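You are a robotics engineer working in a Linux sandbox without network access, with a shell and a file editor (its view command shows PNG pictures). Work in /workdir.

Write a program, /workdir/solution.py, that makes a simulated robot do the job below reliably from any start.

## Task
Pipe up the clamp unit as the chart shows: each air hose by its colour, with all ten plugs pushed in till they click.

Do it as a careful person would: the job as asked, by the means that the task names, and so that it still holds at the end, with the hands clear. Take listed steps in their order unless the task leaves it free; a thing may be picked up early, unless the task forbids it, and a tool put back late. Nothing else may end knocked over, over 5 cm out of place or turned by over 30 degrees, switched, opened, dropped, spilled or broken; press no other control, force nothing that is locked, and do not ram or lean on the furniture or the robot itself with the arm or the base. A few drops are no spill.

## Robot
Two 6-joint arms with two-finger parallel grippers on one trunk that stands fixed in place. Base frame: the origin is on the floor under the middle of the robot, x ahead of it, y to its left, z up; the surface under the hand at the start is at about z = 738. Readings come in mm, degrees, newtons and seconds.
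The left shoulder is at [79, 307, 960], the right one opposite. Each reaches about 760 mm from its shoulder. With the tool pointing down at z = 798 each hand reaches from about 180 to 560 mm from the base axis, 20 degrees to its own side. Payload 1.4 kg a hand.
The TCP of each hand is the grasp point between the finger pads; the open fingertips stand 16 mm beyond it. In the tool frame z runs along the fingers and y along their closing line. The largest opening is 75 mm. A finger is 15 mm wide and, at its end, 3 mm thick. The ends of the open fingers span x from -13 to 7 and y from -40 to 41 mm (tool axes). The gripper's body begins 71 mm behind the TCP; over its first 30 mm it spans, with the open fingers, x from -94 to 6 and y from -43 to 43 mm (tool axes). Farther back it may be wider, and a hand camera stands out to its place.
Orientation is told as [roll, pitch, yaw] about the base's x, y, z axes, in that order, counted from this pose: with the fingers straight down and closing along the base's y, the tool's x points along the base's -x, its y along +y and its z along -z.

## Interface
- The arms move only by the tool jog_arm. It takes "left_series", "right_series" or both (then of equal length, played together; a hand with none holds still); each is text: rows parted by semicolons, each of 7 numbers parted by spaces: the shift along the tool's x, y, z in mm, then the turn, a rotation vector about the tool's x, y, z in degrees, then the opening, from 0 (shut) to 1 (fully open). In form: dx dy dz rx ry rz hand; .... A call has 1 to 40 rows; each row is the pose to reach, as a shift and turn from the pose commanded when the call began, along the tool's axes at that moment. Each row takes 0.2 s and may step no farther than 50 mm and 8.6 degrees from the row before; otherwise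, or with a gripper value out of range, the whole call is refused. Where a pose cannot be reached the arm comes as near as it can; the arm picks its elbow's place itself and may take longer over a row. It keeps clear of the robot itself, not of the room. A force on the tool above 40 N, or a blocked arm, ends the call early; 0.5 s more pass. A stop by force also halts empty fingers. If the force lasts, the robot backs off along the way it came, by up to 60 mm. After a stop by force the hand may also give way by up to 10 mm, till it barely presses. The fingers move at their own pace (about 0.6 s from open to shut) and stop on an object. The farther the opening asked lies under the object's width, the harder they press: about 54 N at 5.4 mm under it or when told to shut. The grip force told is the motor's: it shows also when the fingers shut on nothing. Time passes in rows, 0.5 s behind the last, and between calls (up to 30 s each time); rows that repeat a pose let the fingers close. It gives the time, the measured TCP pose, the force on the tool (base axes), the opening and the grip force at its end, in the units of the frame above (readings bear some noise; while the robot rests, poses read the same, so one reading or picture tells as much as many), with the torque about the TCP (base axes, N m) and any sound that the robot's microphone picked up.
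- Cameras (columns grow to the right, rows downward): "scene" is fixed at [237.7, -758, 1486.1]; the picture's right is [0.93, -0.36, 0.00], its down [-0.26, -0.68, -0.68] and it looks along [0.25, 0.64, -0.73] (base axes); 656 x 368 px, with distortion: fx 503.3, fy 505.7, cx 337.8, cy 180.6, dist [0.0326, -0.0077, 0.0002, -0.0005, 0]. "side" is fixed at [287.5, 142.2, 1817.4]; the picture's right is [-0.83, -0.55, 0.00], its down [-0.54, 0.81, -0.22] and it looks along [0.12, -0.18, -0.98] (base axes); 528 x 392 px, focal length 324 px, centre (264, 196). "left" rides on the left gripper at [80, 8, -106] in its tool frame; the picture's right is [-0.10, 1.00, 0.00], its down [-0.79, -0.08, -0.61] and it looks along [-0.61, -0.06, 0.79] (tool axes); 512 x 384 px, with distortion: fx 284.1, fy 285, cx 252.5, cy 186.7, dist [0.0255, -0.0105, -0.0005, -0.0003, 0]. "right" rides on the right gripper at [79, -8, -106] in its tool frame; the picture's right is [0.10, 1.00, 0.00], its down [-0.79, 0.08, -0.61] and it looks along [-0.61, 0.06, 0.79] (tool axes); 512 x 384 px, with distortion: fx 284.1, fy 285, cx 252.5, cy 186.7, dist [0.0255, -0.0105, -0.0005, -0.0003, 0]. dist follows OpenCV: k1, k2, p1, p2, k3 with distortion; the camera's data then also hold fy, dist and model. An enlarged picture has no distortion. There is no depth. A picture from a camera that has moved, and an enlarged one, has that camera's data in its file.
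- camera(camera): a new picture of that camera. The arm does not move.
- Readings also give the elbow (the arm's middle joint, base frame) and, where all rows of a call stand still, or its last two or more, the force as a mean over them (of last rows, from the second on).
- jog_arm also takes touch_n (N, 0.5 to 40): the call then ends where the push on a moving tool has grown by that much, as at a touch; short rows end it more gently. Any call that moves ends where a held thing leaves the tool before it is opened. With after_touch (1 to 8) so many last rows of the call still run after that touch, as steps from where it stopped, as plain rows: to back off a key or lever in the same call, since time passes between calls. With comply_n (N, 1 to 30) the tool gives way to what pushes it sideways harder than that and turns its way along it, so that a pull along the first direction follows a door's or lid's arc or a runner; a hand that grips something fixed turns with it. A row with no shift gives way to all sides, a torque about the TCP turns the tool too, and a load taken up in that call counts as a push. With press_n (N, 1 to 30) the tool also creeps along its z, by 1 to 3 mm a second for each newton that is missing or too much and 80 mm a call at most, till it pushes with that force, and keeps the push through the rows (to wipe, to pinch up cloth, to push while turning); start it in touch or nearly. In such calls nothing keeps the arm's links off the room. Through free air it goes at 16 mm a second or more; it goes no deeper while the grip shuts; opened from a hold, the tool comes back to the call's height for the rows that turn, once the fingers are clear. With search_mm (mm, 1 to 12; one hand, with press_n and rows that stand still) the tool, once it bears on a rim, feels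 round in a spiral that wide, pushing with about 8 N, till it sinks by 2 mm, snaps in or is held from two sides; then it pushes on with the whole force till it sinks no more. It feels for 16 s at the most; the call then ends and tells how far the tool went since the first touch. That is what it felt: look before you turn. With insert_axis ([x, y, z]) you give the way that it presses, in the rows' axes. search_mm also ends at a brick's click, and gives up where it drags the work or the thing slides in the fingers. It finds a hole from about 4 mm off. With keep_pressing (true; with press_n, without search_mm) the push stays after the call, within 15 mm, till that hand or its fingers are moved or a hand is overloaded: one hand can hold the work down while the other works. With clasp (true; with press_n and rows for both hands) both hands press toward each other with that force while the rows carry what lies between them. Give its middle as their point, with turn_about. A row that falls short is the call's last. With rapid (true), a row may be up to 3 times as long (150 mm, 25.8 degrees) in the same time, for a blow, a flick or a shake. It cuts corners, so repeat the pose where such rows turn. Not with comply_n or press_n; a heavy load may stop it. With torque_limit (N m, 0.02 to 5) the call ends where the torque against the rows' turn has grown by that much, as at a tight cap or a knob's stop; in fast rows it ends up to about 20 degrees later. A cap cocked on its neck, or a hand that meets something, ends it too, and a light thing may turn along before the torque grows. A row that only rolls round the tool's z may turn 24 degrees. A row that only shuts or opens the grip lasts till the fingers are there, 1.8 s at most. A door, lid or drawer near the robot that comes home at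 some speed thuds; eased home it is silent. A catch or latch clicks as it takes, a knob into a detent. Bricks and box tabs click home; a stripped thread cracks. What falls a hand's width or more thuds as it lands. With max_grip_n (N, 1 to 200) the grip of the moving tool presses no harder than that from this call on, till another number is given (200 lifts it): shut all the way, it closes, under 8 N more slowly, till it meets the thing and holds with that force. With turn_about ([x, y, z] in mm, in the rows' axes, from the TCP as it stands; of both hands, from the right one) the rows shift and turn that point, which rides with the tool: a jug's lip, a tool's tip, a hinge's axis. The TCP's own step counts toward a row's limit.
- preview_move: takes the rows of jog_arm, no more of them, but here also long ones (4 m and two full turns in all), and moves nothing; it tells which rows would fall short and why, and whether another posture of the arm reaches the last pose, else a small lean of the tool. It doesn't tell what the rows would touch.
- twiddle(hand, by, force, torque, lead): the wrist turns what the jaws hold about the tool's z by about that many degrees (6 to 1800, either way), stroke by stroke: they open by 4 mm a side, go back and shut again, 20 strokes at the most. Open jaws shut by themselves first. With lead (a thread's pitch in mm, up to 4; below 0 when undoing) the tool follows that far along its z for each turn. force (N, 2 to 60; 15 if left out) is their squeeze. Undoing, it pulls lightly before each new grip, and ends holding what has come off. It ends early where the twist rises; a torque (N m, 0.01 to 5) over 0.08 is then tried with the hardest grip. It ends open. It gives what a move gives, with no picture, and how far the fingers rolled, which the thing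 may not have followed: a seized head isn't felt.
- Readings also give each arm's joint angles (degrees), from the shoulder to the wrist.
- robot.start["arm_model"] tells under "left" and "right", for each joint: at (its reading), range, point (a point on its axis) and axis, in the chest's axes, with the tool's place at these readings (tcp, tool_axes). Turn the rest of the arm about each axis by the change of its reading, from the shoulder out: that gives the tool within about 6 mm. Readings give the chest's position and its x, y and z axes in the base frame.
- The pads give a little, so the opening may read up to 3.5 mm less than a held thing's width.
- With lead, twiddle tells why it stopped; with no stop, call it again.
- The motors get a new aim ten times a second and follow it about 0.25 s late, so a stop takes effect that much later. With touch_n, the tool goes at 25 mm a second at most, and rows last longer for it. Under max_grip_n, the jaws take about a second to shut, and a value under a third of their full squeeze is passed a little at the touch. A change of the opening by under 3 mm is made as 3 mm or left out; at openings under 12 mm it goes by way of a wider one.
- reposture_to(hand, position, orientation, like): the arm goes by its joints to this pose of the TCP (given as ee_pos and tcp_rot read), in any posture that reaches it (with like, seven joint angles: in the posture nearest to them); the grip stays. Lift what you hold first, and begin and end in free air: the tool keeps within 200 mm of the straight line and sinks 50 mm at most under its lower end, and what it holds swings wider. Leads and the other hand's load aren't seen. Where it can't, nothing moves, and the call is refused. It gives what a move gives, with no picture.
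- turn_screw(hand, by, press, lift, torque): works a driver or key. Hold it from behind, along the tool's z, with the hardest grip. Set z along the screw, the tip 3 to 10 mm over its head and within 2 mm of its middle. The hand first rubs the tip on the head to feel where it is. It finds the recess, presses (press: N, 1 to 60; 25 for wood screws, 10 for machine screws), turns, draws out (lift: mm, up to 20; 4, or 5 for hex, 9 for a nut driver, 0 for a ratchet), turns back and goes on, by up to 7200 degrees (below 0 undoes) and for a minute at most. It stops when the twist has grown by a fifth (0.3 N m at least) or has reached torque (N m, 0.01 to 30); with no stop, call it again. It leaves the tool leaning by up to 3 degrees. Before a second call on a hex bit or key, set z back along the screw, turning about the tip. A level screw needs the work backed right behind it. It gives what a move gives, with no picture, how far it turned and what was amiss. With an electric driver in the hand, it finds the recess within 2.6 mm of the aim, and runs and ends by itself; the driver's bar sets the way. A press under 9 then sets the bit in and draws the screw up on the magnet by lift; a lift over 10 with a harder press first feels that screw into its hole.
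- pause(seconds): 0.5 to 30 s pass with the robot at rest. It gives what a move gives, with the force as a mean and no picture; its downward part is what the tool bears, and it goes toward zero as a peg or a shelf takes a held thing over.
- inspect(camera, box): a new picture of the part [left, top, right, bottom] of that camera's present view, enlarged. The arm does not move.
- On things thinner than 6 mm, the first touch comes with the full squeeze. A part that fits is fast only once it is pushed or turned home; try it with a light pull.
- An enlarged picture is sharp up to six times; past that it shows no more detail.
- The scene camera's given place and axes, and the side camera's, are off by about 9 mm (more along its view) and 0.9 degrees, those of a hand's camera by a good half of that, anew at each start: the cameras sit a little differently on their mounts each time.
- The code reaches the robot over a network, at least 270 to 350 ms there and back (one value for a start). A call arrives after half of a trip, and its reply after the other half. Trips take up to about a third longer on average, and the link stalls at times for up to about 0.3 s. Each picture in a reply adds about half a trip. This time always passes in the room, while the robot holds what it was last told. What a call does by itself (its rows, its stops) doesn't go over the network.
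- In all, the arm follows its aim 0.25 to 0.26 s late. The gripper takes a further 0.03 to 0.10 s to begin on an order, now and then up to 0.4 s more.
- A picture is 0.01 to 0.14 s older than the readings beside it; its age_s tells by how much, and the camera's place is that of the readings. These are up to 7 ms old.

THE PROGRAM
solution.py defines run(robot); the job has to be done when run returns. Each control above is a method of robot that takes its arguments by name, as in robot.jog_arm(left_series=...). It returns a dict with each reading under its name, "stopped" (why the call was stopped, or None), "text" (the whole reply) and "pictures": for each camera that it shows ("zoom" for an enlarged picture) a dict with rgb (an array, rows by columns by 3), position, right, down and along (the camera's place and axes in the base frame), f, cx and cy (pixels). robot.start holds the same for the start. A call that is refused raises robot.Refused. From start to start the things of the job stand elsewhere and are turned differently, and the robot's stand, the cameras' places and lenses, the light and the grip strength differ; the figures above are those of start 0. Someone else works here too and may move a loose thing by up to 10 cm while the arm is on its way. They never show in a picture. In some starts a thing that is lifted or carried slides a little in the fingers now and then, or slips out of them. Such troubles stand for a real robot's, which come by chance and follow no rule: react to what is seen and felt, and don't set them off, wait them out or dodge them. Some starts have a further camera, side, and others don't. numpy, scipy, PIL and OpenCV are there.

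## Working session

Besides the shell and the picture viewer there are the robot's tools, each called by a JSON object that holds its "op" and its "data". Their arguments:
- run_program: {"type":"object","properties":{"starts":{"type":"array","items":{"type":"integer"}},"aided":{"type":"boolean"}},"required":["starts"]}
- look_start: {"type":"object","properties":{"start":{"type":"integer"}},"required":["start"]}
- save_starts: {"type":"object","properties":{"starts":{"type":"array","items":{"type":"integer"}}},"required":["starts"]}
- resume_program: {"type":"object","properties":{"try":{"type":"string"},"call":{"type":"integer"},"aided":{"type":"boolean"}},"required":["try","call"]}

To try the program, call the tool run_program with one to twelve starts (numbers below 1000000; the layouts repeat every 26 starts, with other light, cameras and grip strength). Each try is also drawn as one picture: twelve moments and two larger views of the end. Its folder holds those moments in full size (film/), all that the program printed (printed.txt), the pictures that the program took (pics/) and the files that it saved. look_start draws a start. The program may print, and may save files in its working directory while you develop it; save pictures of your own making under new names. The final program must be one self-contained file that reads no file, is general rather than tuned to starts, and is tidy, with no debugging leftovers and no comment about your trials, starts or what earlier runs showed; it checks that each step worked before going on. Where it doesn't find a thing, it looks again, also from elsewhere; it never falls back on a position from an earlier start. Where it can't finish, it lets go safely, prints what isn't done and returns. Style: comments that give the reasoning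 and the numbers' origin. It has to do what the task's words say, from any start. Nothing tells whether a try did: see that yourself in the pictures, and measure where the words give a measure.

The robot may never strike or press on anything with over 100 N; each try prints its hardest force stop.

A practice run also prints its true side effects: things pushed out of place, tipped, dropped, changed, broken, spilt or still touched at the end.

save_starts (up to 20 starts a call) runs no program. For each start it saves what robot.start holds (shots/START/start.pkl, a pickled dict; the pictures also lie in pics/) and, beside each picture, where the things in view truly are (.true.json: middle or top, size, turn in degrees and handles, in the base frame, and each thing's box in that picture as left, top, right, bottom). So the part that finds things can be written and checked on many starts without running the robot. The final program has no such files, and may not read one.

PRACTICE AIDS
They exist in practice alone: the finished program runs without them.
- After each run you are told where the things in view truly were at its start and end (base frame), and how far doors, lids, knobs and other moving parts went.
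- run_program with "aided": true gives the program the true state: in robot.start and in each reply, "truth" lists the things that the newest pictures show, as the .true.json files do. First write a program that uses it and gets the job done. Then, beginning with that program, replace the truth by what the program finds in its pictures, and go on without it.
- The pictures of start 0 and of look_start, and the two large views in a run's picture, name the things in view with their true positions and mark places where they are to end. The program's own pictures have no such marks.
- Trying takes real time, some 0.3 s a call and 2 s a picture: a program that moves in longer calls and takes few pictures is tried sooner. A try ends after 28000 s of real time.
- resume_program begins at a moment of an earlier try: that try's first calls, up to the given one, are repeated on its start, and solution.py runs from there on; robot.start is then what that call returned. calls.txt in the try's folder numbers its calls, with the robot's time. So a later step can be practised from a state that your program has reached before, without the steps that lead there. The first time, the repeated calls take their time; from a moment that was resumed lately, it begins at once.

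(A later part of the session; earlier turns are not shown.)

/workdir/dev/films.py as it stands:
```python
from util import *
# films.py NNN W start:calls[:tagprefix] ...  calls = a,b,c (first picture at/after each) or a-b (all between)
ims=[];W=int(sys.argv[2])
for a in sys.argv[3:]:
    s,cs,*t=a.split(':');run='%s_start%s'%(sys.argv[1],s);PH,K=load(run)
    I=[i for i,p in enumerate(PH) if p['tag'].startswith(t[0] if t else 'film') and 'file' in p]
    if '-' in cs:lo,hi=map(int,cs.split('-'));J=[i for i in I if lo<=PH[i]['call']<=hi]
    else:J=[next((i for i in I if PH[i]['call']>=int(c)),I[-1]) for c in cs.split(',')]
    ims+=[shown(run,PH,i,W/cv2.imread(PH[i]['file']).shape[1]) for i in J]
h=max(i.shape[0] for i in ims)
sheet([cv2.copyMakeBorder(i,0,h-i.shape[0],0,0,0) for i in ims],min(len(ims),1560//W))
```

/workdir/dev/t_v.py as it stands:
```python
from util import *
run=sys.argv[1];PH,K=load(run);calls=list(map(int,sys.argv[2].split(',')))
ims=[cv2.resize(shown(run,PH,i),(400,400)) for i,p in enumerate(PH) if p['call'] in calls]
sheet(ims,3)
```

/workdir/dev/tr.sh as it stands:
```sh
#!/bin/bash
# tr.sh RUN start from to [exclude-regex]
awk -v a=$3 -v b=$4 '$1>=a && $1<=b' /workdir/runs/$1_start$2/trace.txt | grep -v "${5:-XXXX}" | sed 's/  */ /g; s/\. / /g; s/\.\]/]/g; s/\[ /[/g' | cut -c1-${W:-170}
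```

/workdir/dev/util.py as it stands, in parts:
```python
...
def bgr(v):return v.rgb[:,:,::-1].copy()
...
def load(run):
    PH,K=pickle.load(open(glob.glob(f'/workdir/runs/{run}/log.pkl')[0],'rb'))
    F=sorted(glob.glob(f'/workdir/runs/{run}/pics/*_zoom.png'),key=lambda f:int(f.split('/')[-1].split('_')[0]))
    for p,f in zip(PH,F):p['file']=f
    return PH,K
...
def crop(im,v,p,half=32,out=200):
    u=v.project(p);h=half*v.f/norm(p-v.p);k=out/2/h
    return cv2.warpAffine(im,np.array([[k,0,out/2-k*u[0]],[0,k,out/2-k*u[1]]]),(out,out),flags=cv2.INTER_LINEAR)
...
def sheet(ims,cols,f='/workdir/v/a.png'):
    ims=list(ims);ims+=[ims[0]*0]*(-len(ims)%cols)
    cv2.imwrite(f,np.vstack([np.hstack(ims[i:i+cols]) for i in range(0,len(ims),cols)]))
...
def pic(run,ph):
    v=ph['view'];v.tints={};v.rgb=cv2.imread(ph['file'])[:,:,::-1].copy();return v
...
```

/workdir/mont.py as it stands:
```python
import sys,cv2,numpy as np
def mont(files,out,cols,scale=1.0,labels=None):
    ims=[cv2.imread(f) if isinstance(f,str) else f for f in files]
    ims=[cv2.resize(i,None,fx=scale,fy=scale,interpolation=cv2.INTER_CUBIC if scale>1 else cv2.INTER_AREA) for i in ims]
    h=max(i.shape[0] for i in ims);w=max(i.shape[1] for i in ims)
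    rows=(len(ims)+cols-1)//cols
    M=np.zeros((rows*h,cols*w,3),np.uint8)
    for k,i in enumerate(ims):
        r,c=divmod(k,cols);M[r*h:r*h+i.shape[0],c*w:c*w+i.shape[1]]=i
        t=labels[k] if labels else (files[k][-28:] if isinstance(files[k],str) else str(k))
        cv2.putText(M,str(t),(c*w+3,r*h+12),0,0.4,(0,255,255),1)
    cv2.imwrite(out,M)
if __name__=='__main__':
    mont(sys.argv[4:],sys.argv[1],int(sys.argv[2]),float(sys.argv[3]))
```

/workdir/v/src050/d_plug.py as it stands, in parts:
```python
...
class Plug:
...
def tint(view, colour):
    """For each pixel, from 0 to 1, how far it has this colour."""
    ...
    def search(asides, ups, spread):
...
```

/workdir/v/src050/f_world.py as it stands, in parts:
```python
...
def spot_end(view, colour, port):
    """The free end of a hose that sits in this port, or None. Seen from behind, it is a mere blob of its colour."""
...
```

View /workdir/v/a.png

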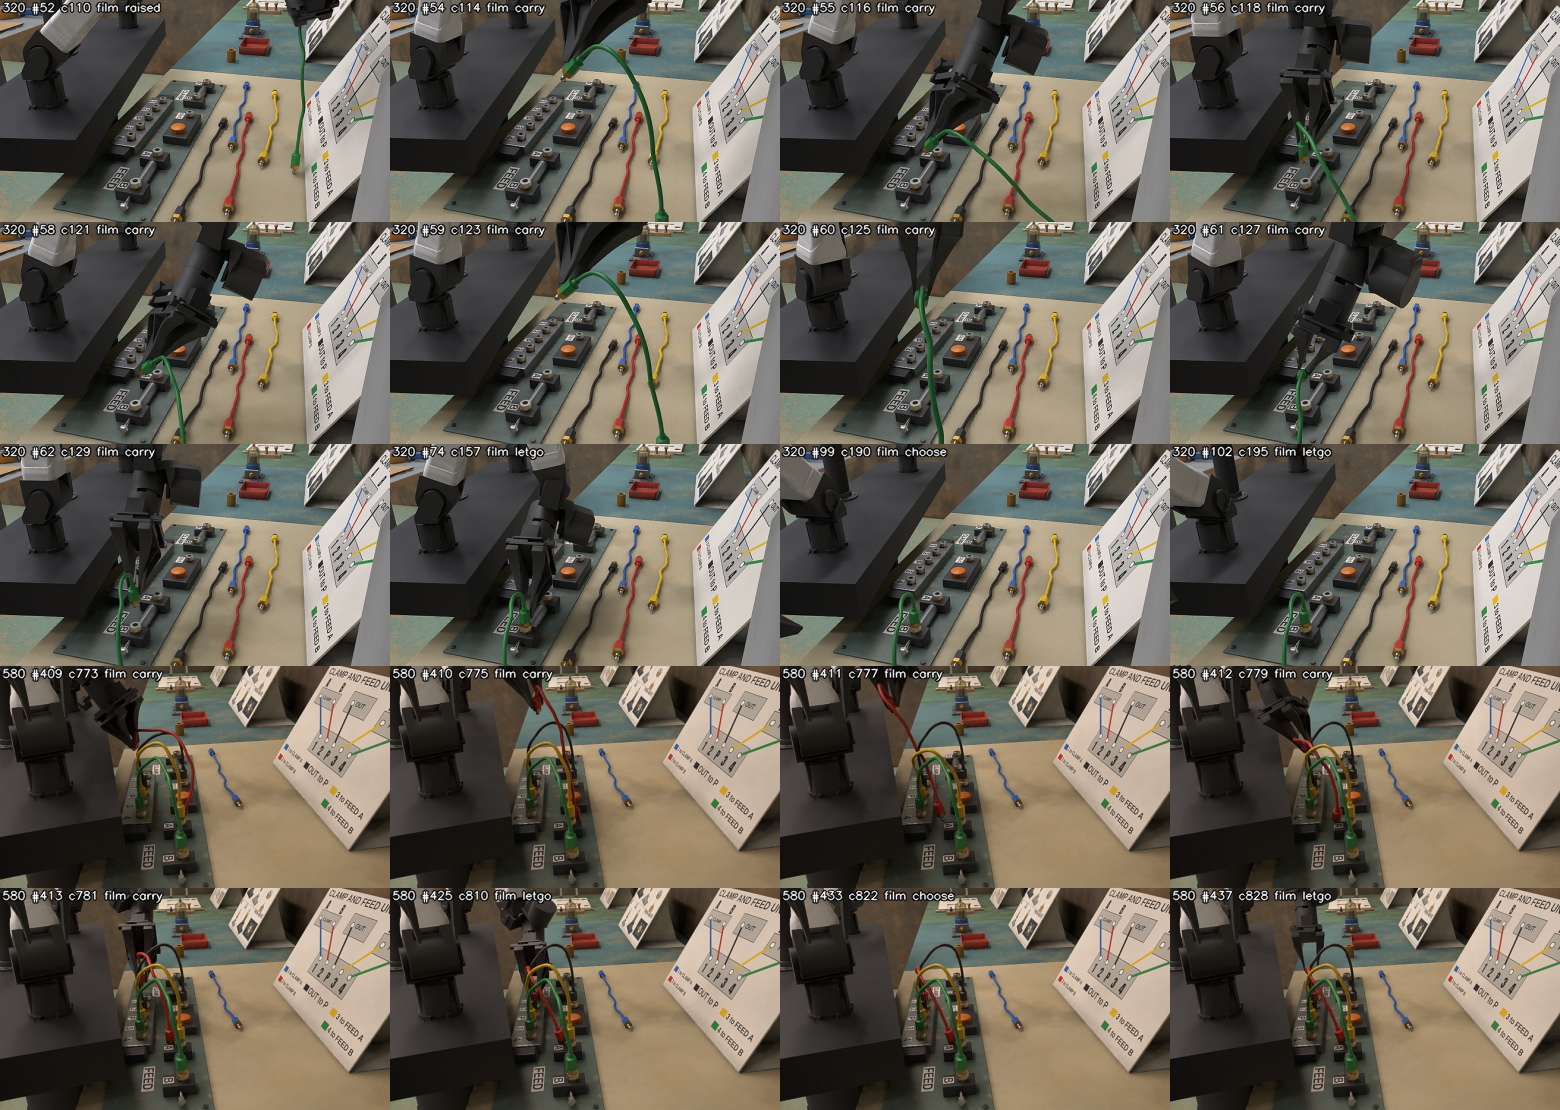

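```bash
cd /workdir/dev; grep -h -B1 "end seen" ../runs/04[4-8]_*/trace.txt ../runs/050_*/trace.txt -H | grep -v "^--" | python3 -c "
import sys,re
L=[l for l in sys.stdin];last=None;n=0;none=0
for l in L:
    m=re.search(r'runs/(\w+)/.*carried (.*) side (-?\d+) aim (-?\d+)',l)
    if m:last=m.groups()
    m=re.search(r'end seen (\S+) #(\d+)',l)
    if m:
        n+=1
        if m[1]=='None':none+=1;continue
        d=int(m[1])-int(last[3])
        if abs(d)>38:print(last,m[1],d,'#'+m[2])
print(n,none)
"
cat > t_e.py <<'EOF'
from util import *
PH,K=load('050_start613');v=pic('',PH[137]);t=tint(v,'blue');b=np.array([47.1,-79.1,25])
a=[crop(bgr(v),v,b,70,300),crop(cv2.cvtColor((t*255).astype(np.uint8),cv2.COLOR_GRAY2BGR),v,b,70,300)]
for run,c,b,lo,hi in(('050_start580','red',[-17.7,220.1,25],810,822),('050_start320','green',[92.4,-426.7,25],158,190)):
  PH,K=load(run);b=np.array(b)
  for i,p in enumerate(PH):
    if lo<p['call']<hi and p['tag'].startswith('scan'):
        v=pic('',p);e=spot_end(v,c,'2' if c=='red' else 'FEED B')
        if e:print(i,p['side'],e.p);t=tint(v,c);a+=[crop(bgr(v),v,e.p,70,300),crop(cv2.cvtColor((t*255).astype(np.uint8),cv2.COLOR_GRAY2BGR),v,e.p,70,300)];break
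sheet(a,4)
EOF
python3 t_e.py
```

```text
('045_start574', '4', '152', '-90') 48 138 #68
('045_start574', '4', '152', '-135') 56 191 #74
('045_start574', '4', '152', '180') 55 -125 #80
('045_start574', '4', '40', '-80') 59 139 #150
('045_start574', '4', '40', '-125') 69 194 #156
('045_start574', '4', '40', '-170') 69 239 #162
('045_start574', '4', '40', '-80') 56 136 #359
('045_start574', '4', '40', '-125') 113 238 #365
('045_start574', '4', '40', '-80') 56 136 #371
('045_start574', '4', '94', '-90') 58 148 #506
('045_start574', '4', '94', '-135') 59 194 #512
('045_start574', '4', '94', '180') 58 -122 #518
('045_start605', '4', '-106', '10') -33 -43 #300
('045_start608', '3', '172', '-25') 14 39 #317
('046_start511', '4', '152', '-114') -74 40 #85
('046_start511', '4', '92', '-34') -125 -91 #423
('046_start537', '4', '152', '-118') -70 48 #91
('046_start537', '4', '152', '-134') -87 47 #99
('046_start537', '4', '92', '-38') -97 -59 #204
('046_start537', '4', '92', '-90') 78 168 #257
('046_start537', '4', '92', '-135') 77 212 #264
('046_start537', '4', '92', '180') -46 -226 #272
('046_start537', '4', '116', '-90') -34 56 #395
('046_start537', '4', '116', '-107') -31 76 #409
('046_start547', '4', '152', '-35') -96 -61 #445
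('046_start565', '3', '-92', '-10') 38 48 #270
('046_start565', '3', '-92', '-32') 38 70 #276
('048_start320', 'FEED B', '88', '-15') 118 133 #114
('048_start505', '1', '-116', '40') 101 61 #234
('048_start505', '1', '-116', '-5') 104 109 #240
('048_start505', '1', '-116', '-50') 72 122 #246
('048_start505', 'CLAMP A', '110', '-50') 7 57 #351
('048_start505', 'CLAMP A', '110', '-95') -51 44 #357
('048_start511', 'FEED B', '-160', '55') 3 -52 #326
('048_start511', 'FEED B', '-160', '96') 20 -76 #333
('048_start511', 'FEED B', '-160', '124') 65 -59 #340
('048_start511', 'FEED B', '-156', '86') 34 -52 #461
('048_start511', 'FEED B', '-152', '55') 0 -55 #529
('048_start547', '4', '154', '-35') -75 -40 #343
('048_start574', 'FEED B', '-160', '60') -21 -81 #517
('048_start574', 'FEED B', '-160', '105') 2 -103 #523
('048_start574', 'FEED B', '-160', '150') 18 -132 #529
('048_start580', 'FEED B', '98', '-10') 87 97 #58
('048_start580', 'FEED B', '98', '-55') 89 144 #64
('048_start580', 'FEED B', '98', '-100') 92 192 #70
('048_start8', '3', '76', '-35') -93 -58 #319
('048_start8', '3', '76', '10') -93 -103 #326
('048_start8', '3', '76', '55') -87 -142 #332
('050_start320', 'FEED B', '98', '-10') 118 128 #57
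('050_start505', 'FEED B', '-164', '77') 37 -40 #460
('050_start537', '4', '168', '25') 81 56 #553
('050_start580', '3', '80', '-5') -45 -40 #163
('050_start580', '2', '90', '-35') 95 130 #402
('050_start580', '2', '90', '-80') 95 175 #408
('050_start580', '2', '90', '-125') 95 220 #414
('050_start612', '2', '-78', '16') 58 42 #168
('050_start613', '1', '-80', '35') -73 -108 #107
('050_start613', '1', '-80', '80') -72 -152 #113
('050_start613', '1', '-80', '125') -73 -198 #119
('050_start8', '1', '94', '-20') -70 -50 #498
344 74
430 scene [-17.9 222.6  21. ]
96 right [  92.4 -426.7   21. ]
```

View /workdir/v/a.png

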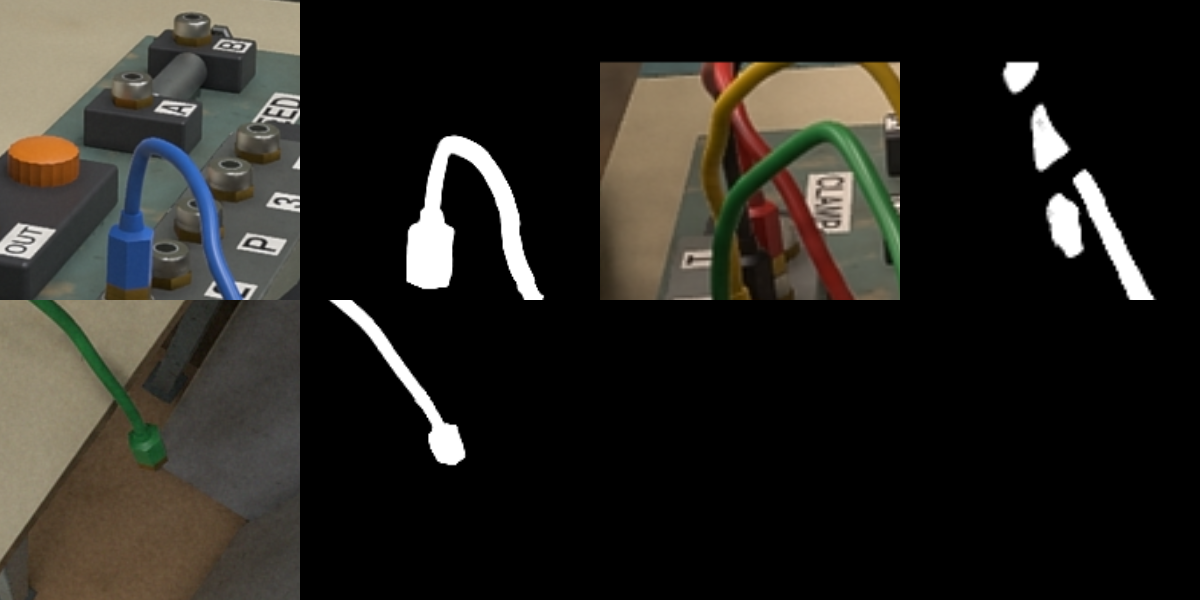

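```bash
cd /workdir/dev; W=170 ./tr.sh 050 614 400 640 "\[\]\|press\|hold #\| port \[\|park\|let_go"; python3 t_v.py 050_start614 430,433,435,437,439,441,443,445,447,467,469,471,473
```

```text
405 836 choose cost 11/11 op 0 [28 89 37 1 93 -87] [326 -60 0] None {'yellow': ['green']}
405 836 ## drawing the green hose nearer with the right arm
407 858 move go<fetch<step 1 r [28 80 45 5 93 -87] [304 -65 42] err [-2 -0.6 -4.5]
409 862 move fetch<step<work 1 r [29 88 36 1 93 -87] [319 -58 22] err [16 5.5 35.9]
411 873 move fetch<step<work 8 r [27 68 44 61 91 -86] [162 -111 57] err [-0.7 1.9 -5 ]
426 878 survey green ['p[247.5 32.7 9.5] tilt 87 az 68 s0.81', 'p[155.3 -278 8.6] tilt 90 az -105 s0.81']
427 878 choose cost 41/41 op 38 [-3.7 4 12.7] [18 79 39 60 121 -83] [155 -278 8] sl 62 h 3 {'yellow': ['green']}
427 878 ## taking the green hose to port 4 with the right arm
429 907 move go<approach<handle 1 r [20 73 44 62 121 -82] [150 -261 53] err [-1.6 0.8 -6.1]
430 907 look #209 p[152.6 -277.6 12.6] tilt 90 az -105 s0.90 in tool [-29.2 -4.2 -10.2]
432 911 move go<approach<handle 1 r [20 70 50 56 123 -65] [138 -257 55] err [-0.7 1.1 -5.1]
433 911 look #210 p[154.8 -275.4 11.1] tilt 90 az -104 s0.89 in tool [-36.2 4 -8.3]
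434 915 move approach<handle<step 1 r [19 76 42 58 123 -66] [151 -264 42] err [-0.5 1 3.8]
436 915 look #212 p[151.7 -277.4 12.9] tilt 90 az -105 s0.89 in tool [-16.8 -6.4 -7.8]
437 919 creep [-0.9 0 4 -5.4 0 -1.6] err [0.7 -0.5 1.6]
438 919 look #213 p[152.4 -278.2 12 ] tilt 90 az -105 s0.87 in tool [-3.6 -3.6 0.3]
439 922 creep [-0.4 0 0 -0.4 -1.5 -0.6] err [1.6 -5.2 2.9]
440 922 look #214 p[154.3 -275.3 12.1] tilt 91 az -102 s0.82 in tool [-2.5 -6.3 8.5]
441 926 creep [1.4 0 -2.4 4.6 0 1.8] err [-2.8 0.3 -0.6]
442 926 look #215 p[154.7 -275.2 12.9] tilt 90 az -102 s0.88 in tool [-13.1 0.2 -3.2]
443 929 creep [0 0 0 -0.8 0.6 0 ] err [0.4 0.4 -0.7]
444 929 look #216 p[154.7 -275.4 12.7] tilt 90 az -102 s0.87 in tool [-12.9 -3.3 -3.5]
445 932 creep [-0.7 0 2.4 -4.1 -0.9 -1.6] err [-1.3 -1.1 1.7]
446 932 look #217 p[154.8 -275.8 12.2] tilt 91 az -102 s0.82 in tool [-3.6 -2.8 1.5]
447 936 creep [-0.2 0 0 -0.6 -1.3 -0.2] err [1.3 -4.6 2.5]
448 936 look #218 p[155.7 -275.2 11.9] tilt 91 az -101 s0.83 in tool [-2.5 -6.3 5.4]
449 939 creep [1.1 0 -2.4 4.6 0 1.7] err [1.9 1.2 2.3]
450 939 look #219 p[157.9 -275.9 12.8] tilt 90 az -101 s0.89 in tool [-14.8 -3.7 -5.5]
450 939 ## the fingers do not get round the green plug
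460 950 survey green ['p[160.8 -279.9 9 ] tilt 90 az -101 s0.82', 'p[247.5 32.7 9.5] tilt 87 az 68 s0.81']
461 950 choose cost 85/85 op 43 [-3.1 -1.4 11.7] [17 79 37 66 116 -105] [161 -280 8] sl 62 h 3 {'yellow': ['green']}
461 950 ## taking the green hose to port 4 with the right arm
463 967 move go<approach<handle 1 r [18 77 35 72 116 -103] [159 -264 52] err [-1.5 2.4 -6.2]
464 967 look #227 p[156.2 -278 15.2] tilt 90 az -101 s0.91 in tool [-25.2 -4.1 -9.7]
466 974 move go<approach<handle 3 r [21 60 76 29 126 -69] [133 -255 52] err [-1.2 2.8 -6.2]
467 974 look #228 p[161.9 -278.5 8.8] tilt 90 az -101 s0.87 in tool [-42.7 6.5 -12.1]
469 981 move go<approach<handle 3 r [18 78 30 75 115 -103] [162 -261 61] err [1 3.4 2.4]
470 981 look #229 p[155.2 -274.3 15.4] tilt 90 az -101 s0.91 in tool [-32.8 -10 -9.2]
472 993 move approach<handle<step 1 r [21 64 72 28 126 -70] [142 -261 32] err [-1.4 1.3 -6.7]
474 993 look #231 p[162.1 -278.6 8.8] tilt 90 az -101 s0.88 in tool [-20.2 7.5 -8.2]
475 997 creep [-1.2 0 0 -2.4 -1.9 -2.1] err [3.7 1.7 -0.9]
476 997 look #232 p[161.5 -281.5 8.2] tilt 91 az -102 s0.86 in tool [-12.5 -3.6 -8.5]
476 997 ## the fingers do not get round the green plug
486 1008 survey green ['p[160.8 -279.9 9 ] tilt 90 az -101 s0.82', 'p[247.5 32.7 9.5] tilt 87 az 68 s0.81']
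487 1008 choose cost 71/34 op 23 [-3 -4 13] [33 74 43 38 99 -68] [248 33 8] sl 90 h 35 {'yellow': ['green']}
487 1008 ## shifting the green hose with the left arm
489 1025 move go<approach<handle 1 l [34 66 52 38 99 -67] [218 9 50] err [-1.6 -0.8 -8.2]
490 1025 look #240 p[248.3 29.9 8.4] tilt 87 az 68 s0.82 in tool [-33 -3 -33]
492 1029 move go<approach<handle 1 l [33 69 41 49 97 -81] [223 5 64] err [-1.3 -0.9 4.6]
493 1029 look #241 p[250.7 31.6 8.4] tilt 87 az 68 s0.87 in tool [-44.7 2.6 -37.7]
495 1033 move go<approach<handle 1 l [33 67 50 39 99 -67] [220 8 51] err [-2.2 -0.2 -7 ]
496 1033 look #242 p[249.7 29.3 10.8] tilt 87 az 68 s0.80 in tool [-31.5 -2.8 -32.4]
497 1037 move approach<handle<step 1 l [33 68 50 36 97 -67] [229 3 41] err [0.4 -0.7 3.4]
499 1037 look #244 p[250.8 31.5 8.3] tilt 87 az 68 s0.84 in tool [-20.8 3.5 -36.7]
500 1041 creep [-0.4 2.7 0 -3.1 0 -0.5] err [0.9 3.6 6.1]
501 1041 look #245 p[249.8 26.7 7.8] tilt 88 az 68 s0.85 in tool [-6 -0.2 -23.7]
502 1044 creep [0.5 0 2.1 -3.8 -0.7 -0.3] err [1.5 7.1 7 ]
503 1044 look #246 p[249.9 25.7 8.1] tilt 87 az 69 s0.85 in tool [-5.4 -0.1 -23.7]
504 1048 creep [0 0 1.6 -3 -2.3 -0.3] err [2.5 8.1 6.6]
505 1048 look #247 p[250.9 26.4 8.1] tilt 86 az 69 s0.85 in tool [-4.9 -0.1 -23.9]
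506 1051 creep [0.6 0 -2.2 3.1 -1 0.9] err [-3.3 -0.4 -3.3]
507 1051 look #248 p[250.7 26.9 9.3] tilt 87 az 69 s0.86 in tool [-9.4 -5 -34.3]
508 1054 creep [-0.5 1.4 0 -2.9 0 -0.5] err [4.9 -0.4 7.2]
509 1054 look #249 p[252.5 24.3 7.6] tilt 88 az 69 s0.85 in tool [-5.8 4.8 -29.1]
510 1057 creep [0 0 1.8 -2 -1.2 -0.4] err [4.6 1.1 8.5]
511 1057 look #250 p[254 23.7 7.8] tilt 88 az 68 s0.85 in tool [-5.4 4.7 -29 ]
512 1061 creep [0 0 1.8 -1.9 -1.3 -0.2] err [3.7 0.6 8.5]
513 1061 look #251 p[254.6 22.8 7.9] tilt 88 az 68 s0.85 in tool [-5.4 4.6 -29.2]
513 1061 ## the fingers do not get round the green plug
523 1072 survey green ['p[254.6 22.8 7.9] tilt 90 az 68 s0.85', 'p[158.7 -283.2 8.8] tilt 90 az -104 s0.82']
524 1072 choose cost 144/144 op 38 [-3.7 4 12.7] [18 80 38 60 121 -85] [159 -283 8] sl 62 h 3 {'yellow': ['green']}
524 1072 ## taking the green hose to port 4 with the right arm
526 1090 move go<approach<handle 1 r [19 74 42 62 121 -83] [154 -267 56] err [-0.3 -0.3 -3 ]
527 1090 look #259 p[155.6 -282.2 13.1] tilt 90 az -104 s0.92 in tool [-31.1 -7 -8.9]
529 1095 move go<approach<handle 1 r [21 63 69 35 127 -66] [136 -259 51] err [-1.2 2.2 -7 ]
530 1095 look #260 p[159.9 -282.1 8.6] tilt 90 az -104 s0.88 in tool [-39.7 3.1 -10.9]
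532 1101 move go<approach<handle 3 r [19 74 41 64 121 -83] [154 -264 61] err [-2 2 2.3]
533 1101 look #261 p[155 -282.1 13.2] tilt 90 az -104 s0.93 in tool [-36.3 -7.8 -12.3]
534 1108 move approach<handle<step 1 r [20 67 65 34 126 -67] [145 -268 32] err [-2 1.9 -6.8]
536 1108 look #263 p[160 -282 8.6] tilt 91 az -104 s0.88 in tool [-17.3 3.9 -4.3]
537 1112 creep [-1 3.3 -3.6 -1.7 0 -1.5] err [1.7 3.4 4.7]
538 1112 look #264 p[159.3 -284.9 8.2] tilt 90 az -104 s0.79 in tool [-4.6 -6.4 -5.9]
539 1116 creep [-1.1 0 0 0.4 -2.2 -0.5] err [2.4 5.5 4.3]
540 1116 look #265 p[160.1 -285.6 7.6] tilt 90 az -104 s0.78 in tool [-4.3 -6.8 -6.3]
541 1119 creep [0.3 0 -1.3 3.9 1.7 2.1] err [-2.5 1.3 0.1]
542 1119 look #266 p[161 -281.8 9.1] tilt 90 az -104 s0.83 in tool [-13.4 0 -0.5]
543 1122 creep [0.3 0 0 -0.9 0.5 0 ] err [0.9 3.2 -1.2]
544 1122 look #267 p[161.1 -281.6 8.7] tilt 90 az -104 s0.82 in tool [-13 -2.9 -6.9]
545 1126 creep [-0.9 1.5 0 -3.1 0 -1.6] err [-1.3 0.1 4.3]
546 1126 look #268 p[158.9 -285.4 7.9] tilt 90 az -104 s0.80 in tool [-5.2 -5.6 -3.5]
547 1129 creep [-0.9 0 0 0 -2.3 -0.3] err [1.4 3.4 4.8]
548 1129 look #269 p[160.1 -285.3 8.1] tilt 90 az -104 s0.81 in tool [-4.6 -6 -2.9]
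549 1133 creep [-0.8 0 0 0 -2.1 0.2] err [0.3 4.1 4.3]
550 1133 look #270 p[160.4 -284.3 7.8] tilt 90 az -104 s0.81 in tool [-4.6 -6 -2.8]
550 1133 ## the fingers do not get round the green plug
560 1144 survey green ['p[254.6 22.8 7.9] tilt 90 az 68 s0.85', 'p[159.9 -283.5 8.8] tilt 90 az -104 s0.82']
561 1144 choose cost 205/205 op 38 [-3.7 4 12.8] [18 80 38 60 121 -85] [160 -284 8] sl 62 h 3 {'yellow': ['green']}
561 1144 ## taking the green hose to port 4 with the right arm
563 1160 move go<approach<handle 1 r [18 74 42 62 121 -83] [156 -272 54] err [0.2 -4.6 -5.1]
564 1160 look #278 p[156.6 -282.6 13.1] tilt 90 az -104 s0.93 in tool [-28.7 -8.2 -5 ]
566 1164 move go<approach<handle 1 r [21 63 70 35 127 -66] [136 -262 51] err [-2.4 -0.2 -6.7]
567 1164 look #279 p[161.4 -282.4 8.7] tilt 91 az -104 s0.91 in tool [-40.2 3.7 -7.9]
569 1170 move go<approach<handle 3 r [19 73 43 63 120 -83] [152 -269 57] err [-4.4 -2.9 -1.9]
570 1170 look #280 p[156.7 -282.4 13 ] tilt 90 az -104 s0.93 in tool [-33 -4.7 -6.8]
571 1177 move approach<handle<step 1 r [19 67 65 33 126 -67] [147 -273 31] err [-2.2 -2.3 -7.7]
573 1177 look #282 p[161.2 -282.3 8.7] tilt 91 az -104 s0.90 in tool [-15.5 2.9 -0.4]
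574 1181 creep [-0.5 3.7 -4.8 0 0 -1.2] err [-9.5 -4.8 4.2]
575 1181 look #283 p[161 -281.7 8.1] tilt 91 az -104 s0.84 in tool [-8.6 1.8 8.5]
576 1184 creep [0 0 0 -2.8 -2.6 -0.6] err [-9.4 -7.2 2.7]
577 1184 look #284 p[161.1 -283.2 7.5] tilt 90 az -104 s0.83 in tool [-8.2 0.9 7.9]
578 1188 creep [0 0 0 -2.6 -2.5 0 ] err [-9.6 -6.1 3.3]
579 1188 look #285 p[161 -283.7 7.4] tilt 90 az -104 s0.83 in tool [-8.2 0.9 7.9]
580 1191 creep [1.1 0 -1.9 2 0 2.2] err [-3.6 -0.3 0.3]
581 1191 look #286 p[160.4 -281.5 9.2] tilt 90 az -104 s0.82 in tool [-13.4 -0.5 -0.5]
582 1194 creep [-0.8 0 2 -5.4 -1.9 -2.4] err [-8.3 -7.7 2 ]
583 1194 look #287 p[161.3 -281.2 7.8] tilt 90 az -103 s0.83 in tool [-8.1 0.6 10.6]
584 1198 creep [0.2 0 0 -2.5 -2.6 -0.3] err [-9.3 -12 3.4]
585 1198 look #288 p[161.5 -280.6 7.8] tilt 90 az -104 s0.84 in tool [-7.2 -0.4 14.9]
586 1201 creep [0.8 0 0 -2.3 -2.4 0.2] err [-8.6 -12 3.4]
587 1201 look #289 p[161.5 -280.5 7.4] tilt 90 az -104 s0.82 in tool [-7.3 -1.1 14.2]
587 1201 ## the fingers do not get round the green plug
597 1212 survey green ['p[254.6 22.8 7.9] tilt 90 az 68 s0.85', 'p[159.8 -283.6 8.9] tilt 90 az -104 s0.82']
598 1212 choose cost 264/264 op 38 [-3.7 4 12.7] [18 80 37 60 121 -85] [160 -284 8] sl 62 h 3 {'yellow': ['green']}
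598 1212 ## taking the green hose to port 4 with the right arm
600 1227 move go<approach<handle 1 r [18 75 42 62 121 -83] [154 -271 48] err [-1.8 -3.1 -11 ]
601 1227 look #297 p[156.7 -282.5 13.4] tilt 90 az -104 s0.89 in tool [-23.4 -3.6 -5.6]
603 1234 move go<approach<handle 3 r [22 60 77 25 129 -66] [134 -256 50] err [-1.5 4.2 -6.8]
604 1234 look #298 p[160.9 -282.4 8.8] tilt 90 az -104 s0.91 in tool [-41 3 -13.2]
606 1240 move go<approach<handle 3 r [18 74 40 64 120 -83] [156 -270 57] err [-1.4 -4.1 -2.4]
607 1240 look #299 p[155.6 -282.4 13.3] tilt 90 az -104 s0.93 in tool [-30.9 -8.7 -6.7]
608 1248 move approach<handle<step 1 r [20 65 73 24 128 -68] [145 -267 31] err [-1.5 2.9 -7.6]
610 1248 look #301 p[161.3 -282.3 8.7] tilt 90 az -104 s0.89 in tool [-17.9 3.7 -5.5]
611 1252 creep [-1.2 3.9 -5.2 0 0 -1.4] err [-1.9 2.7 4.1]
612 1252 look #302 p[161.1 -286 7.5] tilt 90 az -104 s0.89 in tool [-7.3 -3.5 -4.9]
613 1255 creep [-1.2 0 0 -1 -2.5 -0.2] err [-1.6 5.2 3.7]
614 1255 look #303 p[161.3 -285.3 7 ] tilt 90 az -104 s0.87 in tool [-6 -5.1 -3.6]
615 1259 creep [-0.6 0 1.3 -2.6 -0.7 -0.4] err [-3 -9.3 4.6]
616 1259 look #304 p[161.3 -281.1 7.2] tilt 90 az -104 s0.83 in tool [-4.6 -7.1 14.5]
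617 1262 creep [2.1 -1.1 0 2.9 0 2.4] err [-2.2 5.1 -4 ]
618 1262 look #305 p[161.2 -282.4 8 ] tilt 90 az -104 s0.91 in tool [-12.2 2 -9.5]
619 1265 creep [-2.2 0 0 -2.6 -3.7 -2.5] err [-3.4 9.2 2.9]
620 1265 look #306 p[161.3 -286 7.4] tilt 90 az -104 s0.89 in tool [-8.3 -2 -11 ]
621 1268 creep [-1.3 0.8 0 -2.4 0 -0.6] err [2.9 3 5.3]
622 1268 look #307 p[163.1 -286.1 7.9] tilt 91 az -103 s0.85 in tool [-4.8 -7.4 -2.6]
623 1272 creep [0.7 0 -1.5 4.6 1.7 1.7] err [-1.6 3.3 -2.4]
624 1272 look #308 p[165.2 -283.4 8.2] tilt 91 az -102 s0.90 in tool [-13.5 1 -3.8]
624 1272 ## the fingers do not get round the green plug
634 1283 survey green ['p[254.6 22.8 7.9] tilt 90 az 68 s0.85', 'p[163.1 -284.7 9.2] tilt 91 az -102 s0.83']
635 1283 choose cost 284/284 op 43 [-3.1 -1.4 11.7] [16 82 32 69 116 -104] [163 -285 8] sl 62 h 3 {'yellow': ['green']}
635 1283 ## taking the green hose to port 4 with the right arm
637 1298 move go<approach<handle 1 r [17 80 29 75 116 -103] [159 -275 50] err [-4 -3.8 -8.6]
638 1298 look #316 p[157.4 -282 16.3] tilt 90 az -102 s0.91 in tool [-21.9 -3.1 -2.4]
640 1305 move go<approach<handle 3 r [22 63 68 34 130 -51] [135 -255 52] err [-1.9 1.3 -5.7]
```

View /workdir/v/a.png

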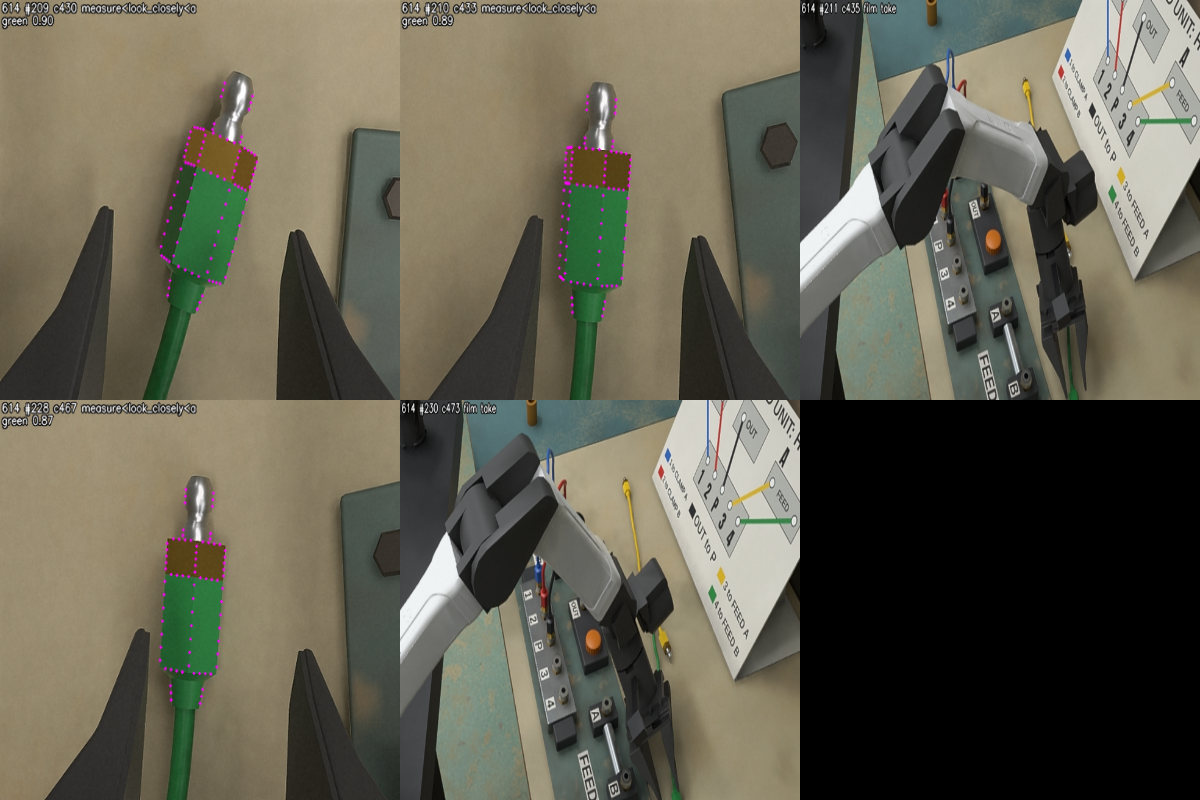

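```bash
cd /workdir/dev; for x in "511 493 523" "537 402 432" "574 685 715" "505 541 572" "511 578 600"; do W=150 ./tr.sh 050 $x "\[\]\|creep\| port \[\|park\|look"; echo; done; python3 films.py 050 390 511:493-523 537:402-432 574:685-715 505:541-572
```

```text
493 983 choose cost 10/10 op 32 [-3 -0 11.5] [10 67 53 22 38 -44] [74 -136 56] sl 62 h 3 {}
493 983 ## taking the green hose to port FEED B with the right arm
495 999 move go<approach<handle 3 r [9 61 56 28 36 -46] [48 -153 101] err [-0.5 2.7 5.4]
497 1002 move approach<handle<step 1 r [11 63 57 23 42 -40] [59 -145 77] err [-2 0.4 1.8]
505 1012 hold #266 [0.1 0.1 -0.3] slant 62.7 y -0.4 s0.69 w15.0
506 1016 move lift<pull_out<raise_hose 1 r [12 62 53 27 45 -38] [68 -141 106] err [0 -1.5 -6.6]
508 1020 move raise_hose<set_in<handle 1 r [12 64 41 46 48 -43] [50 -143 118] err [-17.7 1.1 -35.9]
508 1020 ## the green hose does not come up
511 1024 move let_go<handle<step 1 r [10 60 42 51 47 -46] [28 -160 147] err [0.9 -1.2 -5.3]
522 1030 survey green ['p[147.5 -118.8 26.9] tilt 10 az 39 s0.69']
523 1030 choose cost 97/97 op 32 [-3 -0 11.5] [22 79 38 11 66 -26] [148 -119 27] sl 62 h 3 {}
523 1030 ## taking the green hose to port FEED A with the left arm

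402 758 choose cost 10/10 op 32 [-3 -0 11.5] [11 63 63 9 42 -34] [77 -134 57] sl 62 h 3 {'yellow': ['red']}
402 758 ## taking the green hose to port FEED B with the right arm
404 774 move go<approach<handle 3 r [10 57 67 14 40 -36] [52 -145 100] err [1 6.7 3.9]
406 777 move approach<handle<step 1 r [11 62 61 17 43 -36] [60 -148 79] err [-0.3 -1.3 3.6]
414 788 hold #215 [-0.8 -0.1 -0.4] slant 61.4 y 0.3 s0.65 w14.8
415 791 move lift<pull_out<raise_hose 1 r [12 60 57 24 48 -35] [65 -141 104] err [-1 -1.6 -8.9]
417 795 move raise_hose<set_in<handle 1 r [12 61 47 42 51 -39] [45 -143 119] err [-19.6 0.8 -32.9]
417 795 ## the green hose does not come up
420 800 move let_go<handle<step 1 r [10 56 48 47 50 -42] [23 -158 150] err [1 -0.5 -4.8]

685 1334 choose cost 11/11 op 32 [-3 0 11.5] [13 72 47 23 38 -42] [74 -136 56] sl 62 h 3 {}
685 1334 ## taking the green hose to port FEED B with the right arm
687 1344 move go<approach<handle 3 r [11 65 50 28 37 -44] [47 -153 98] err [-0 1.2 2.5]
689 1348 move approach<handle<step 1 r [13 70 43 31 41 -44] [61 -145 79] err [-0.2 -0.7 4.2]
697 1358 hold #364 [0.1 0.1 -2.9] slant 64.0 y -0.4 s0.69 w14.9
699 1362 move lift<pull_out<raise_hose 1 r [15 72 43 29 44 -43] [68 -140 65] err [-0.2 -1.9 -49.3]
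700 1366 press -10 True F [3 -0.3 -6.7] tip z 48.9 lean 7.4
702 1370 move raise_hose<set_in<handle 1 r [14 69 37 39 44 -47] [65 -147 116] err [-16.1 1.7 -48.4]
702 1370 ## the green hose does not come up
705 1375 move let_go<handle<step 1 r [11 62 43 42 42 -50] [37 -164 142] err [-0.7 -0.6 -5.9]
712 1380 survey green ['p[172 -83.6 25.2] tilt 20 az 31 s0.78']
713 1380 choose cost 224/13 op 23 [-3 0 11.5] [17 60 74 -15 60 -35] [172 -84 25] sl 75 h 35 {}
713 1380 ## shifting the green hose with the left arm
715 1394 move go<approach<handle 3 l [16 52 83 -14 59 -35] [155 -55 89] err [-3.7 1.2 -4.7]

541 1058 choose cost 61/61 op 32 [-3 0 11.5] [12 64 56 59 31 -90] [86 35 57] sl 58 h 2 {}
541 1058 ## taking the yellow hose to port FEED A with the right arm
543 1071 move go<approach<handle 3 r [10 62 52 69 32 -94] [68 10 96] err [-2.7 1.9 -1.4]
546 1077 move go<approach<handle 3 r [11 69 37 78 34 -91] [76 5 101] err [-0.3 -1.9 3.3]
548 1082 move approach<handle<step 1 r [12 68 46 69 31 -92] [82 18 77] err [0.6 -2.3 1.3]
556 1091 hold #277 [-0.2 -0.3 -0.3] slant 62.3 y -0.1 s0.64 w16.1
558 1096 move lift<pull_out<raise_hose 1 r [12 67 45 71 35 -91] [77 12 79] err [-7.4 -15 -34.1]
560 1100 move raise_hose<set_in<handle 1 r [8 68 37 73 35 -91] [87 -30 110] err [-13.1 -17.9 -37.9]
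560 1100 ## the yellow hose does not come up
571 1108 survey yellow ['p[140.8 -111.2 26.7] tilt 12 az -42 s0.74']
572 1108 choose cost 93/93 op 38 [-3 -0 11.5] [5 62 77 -6 46 -64] [141 -111 27] sl 55 h 2 {}
572 1108 ## taking the yellow hose to port FEED A with the right arm

578 1122 choose cost 45/45 op 32 [-3 -0 11.5] [14 55 85 -17 59 -15] [73 -136 56] sl 62 h 3 {}
578 1122 ## taking the green hose to port FEED B with the right arm
580 1137 move go<approach<handle 3 r [13 47 91 -14 58 -16] [42 -139 95] err [0 4.3 -0.7]
582 1141 move approach<handle<step 1 r [14 53 80 -5 58 -17] [59 -144 81] err [0.1 -1.4 4.8]
590 1151 hold #313 [-1.2 0 0.6] slant 62.9 y 0.7 s0.56 w14.9
591 1155 move lift<pull_out<raise_hose 1 r [15 50 79 1 63 -16] [59 -136 96] err [-5.9 1 -15.5]
593 1159 move raise_hose<set_in<handle 1 r [14 44 82 8 63 -20] [27 -140 116] err [-9.7 4.9 -28.9]
595 1159 hold #315 [-1.5 -0.3 0.7] slant 61.8 y 1.0 s0.61 w14.7
596 1166 move go<carry<set_in 3 r [3 71 38 28 41 -35] [63 -240 101] err [-0.4 0.9 1 ]
597 1166 carried FEED B side -154 False
598 1166 hold #317 [-2 -0.3 0.8] slant 62.0 y 0.9 s0.63 w14.7
599 1170 move enter<set_in<handle 1 r [3 72 41 23 41 -35] [64 -241 79] err [1.2 0.5 2.4]
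600 1170 hold #318 [-1.5 -0.3 0.7] slant 61.8 y 1.1 s0.57 w14.7
```

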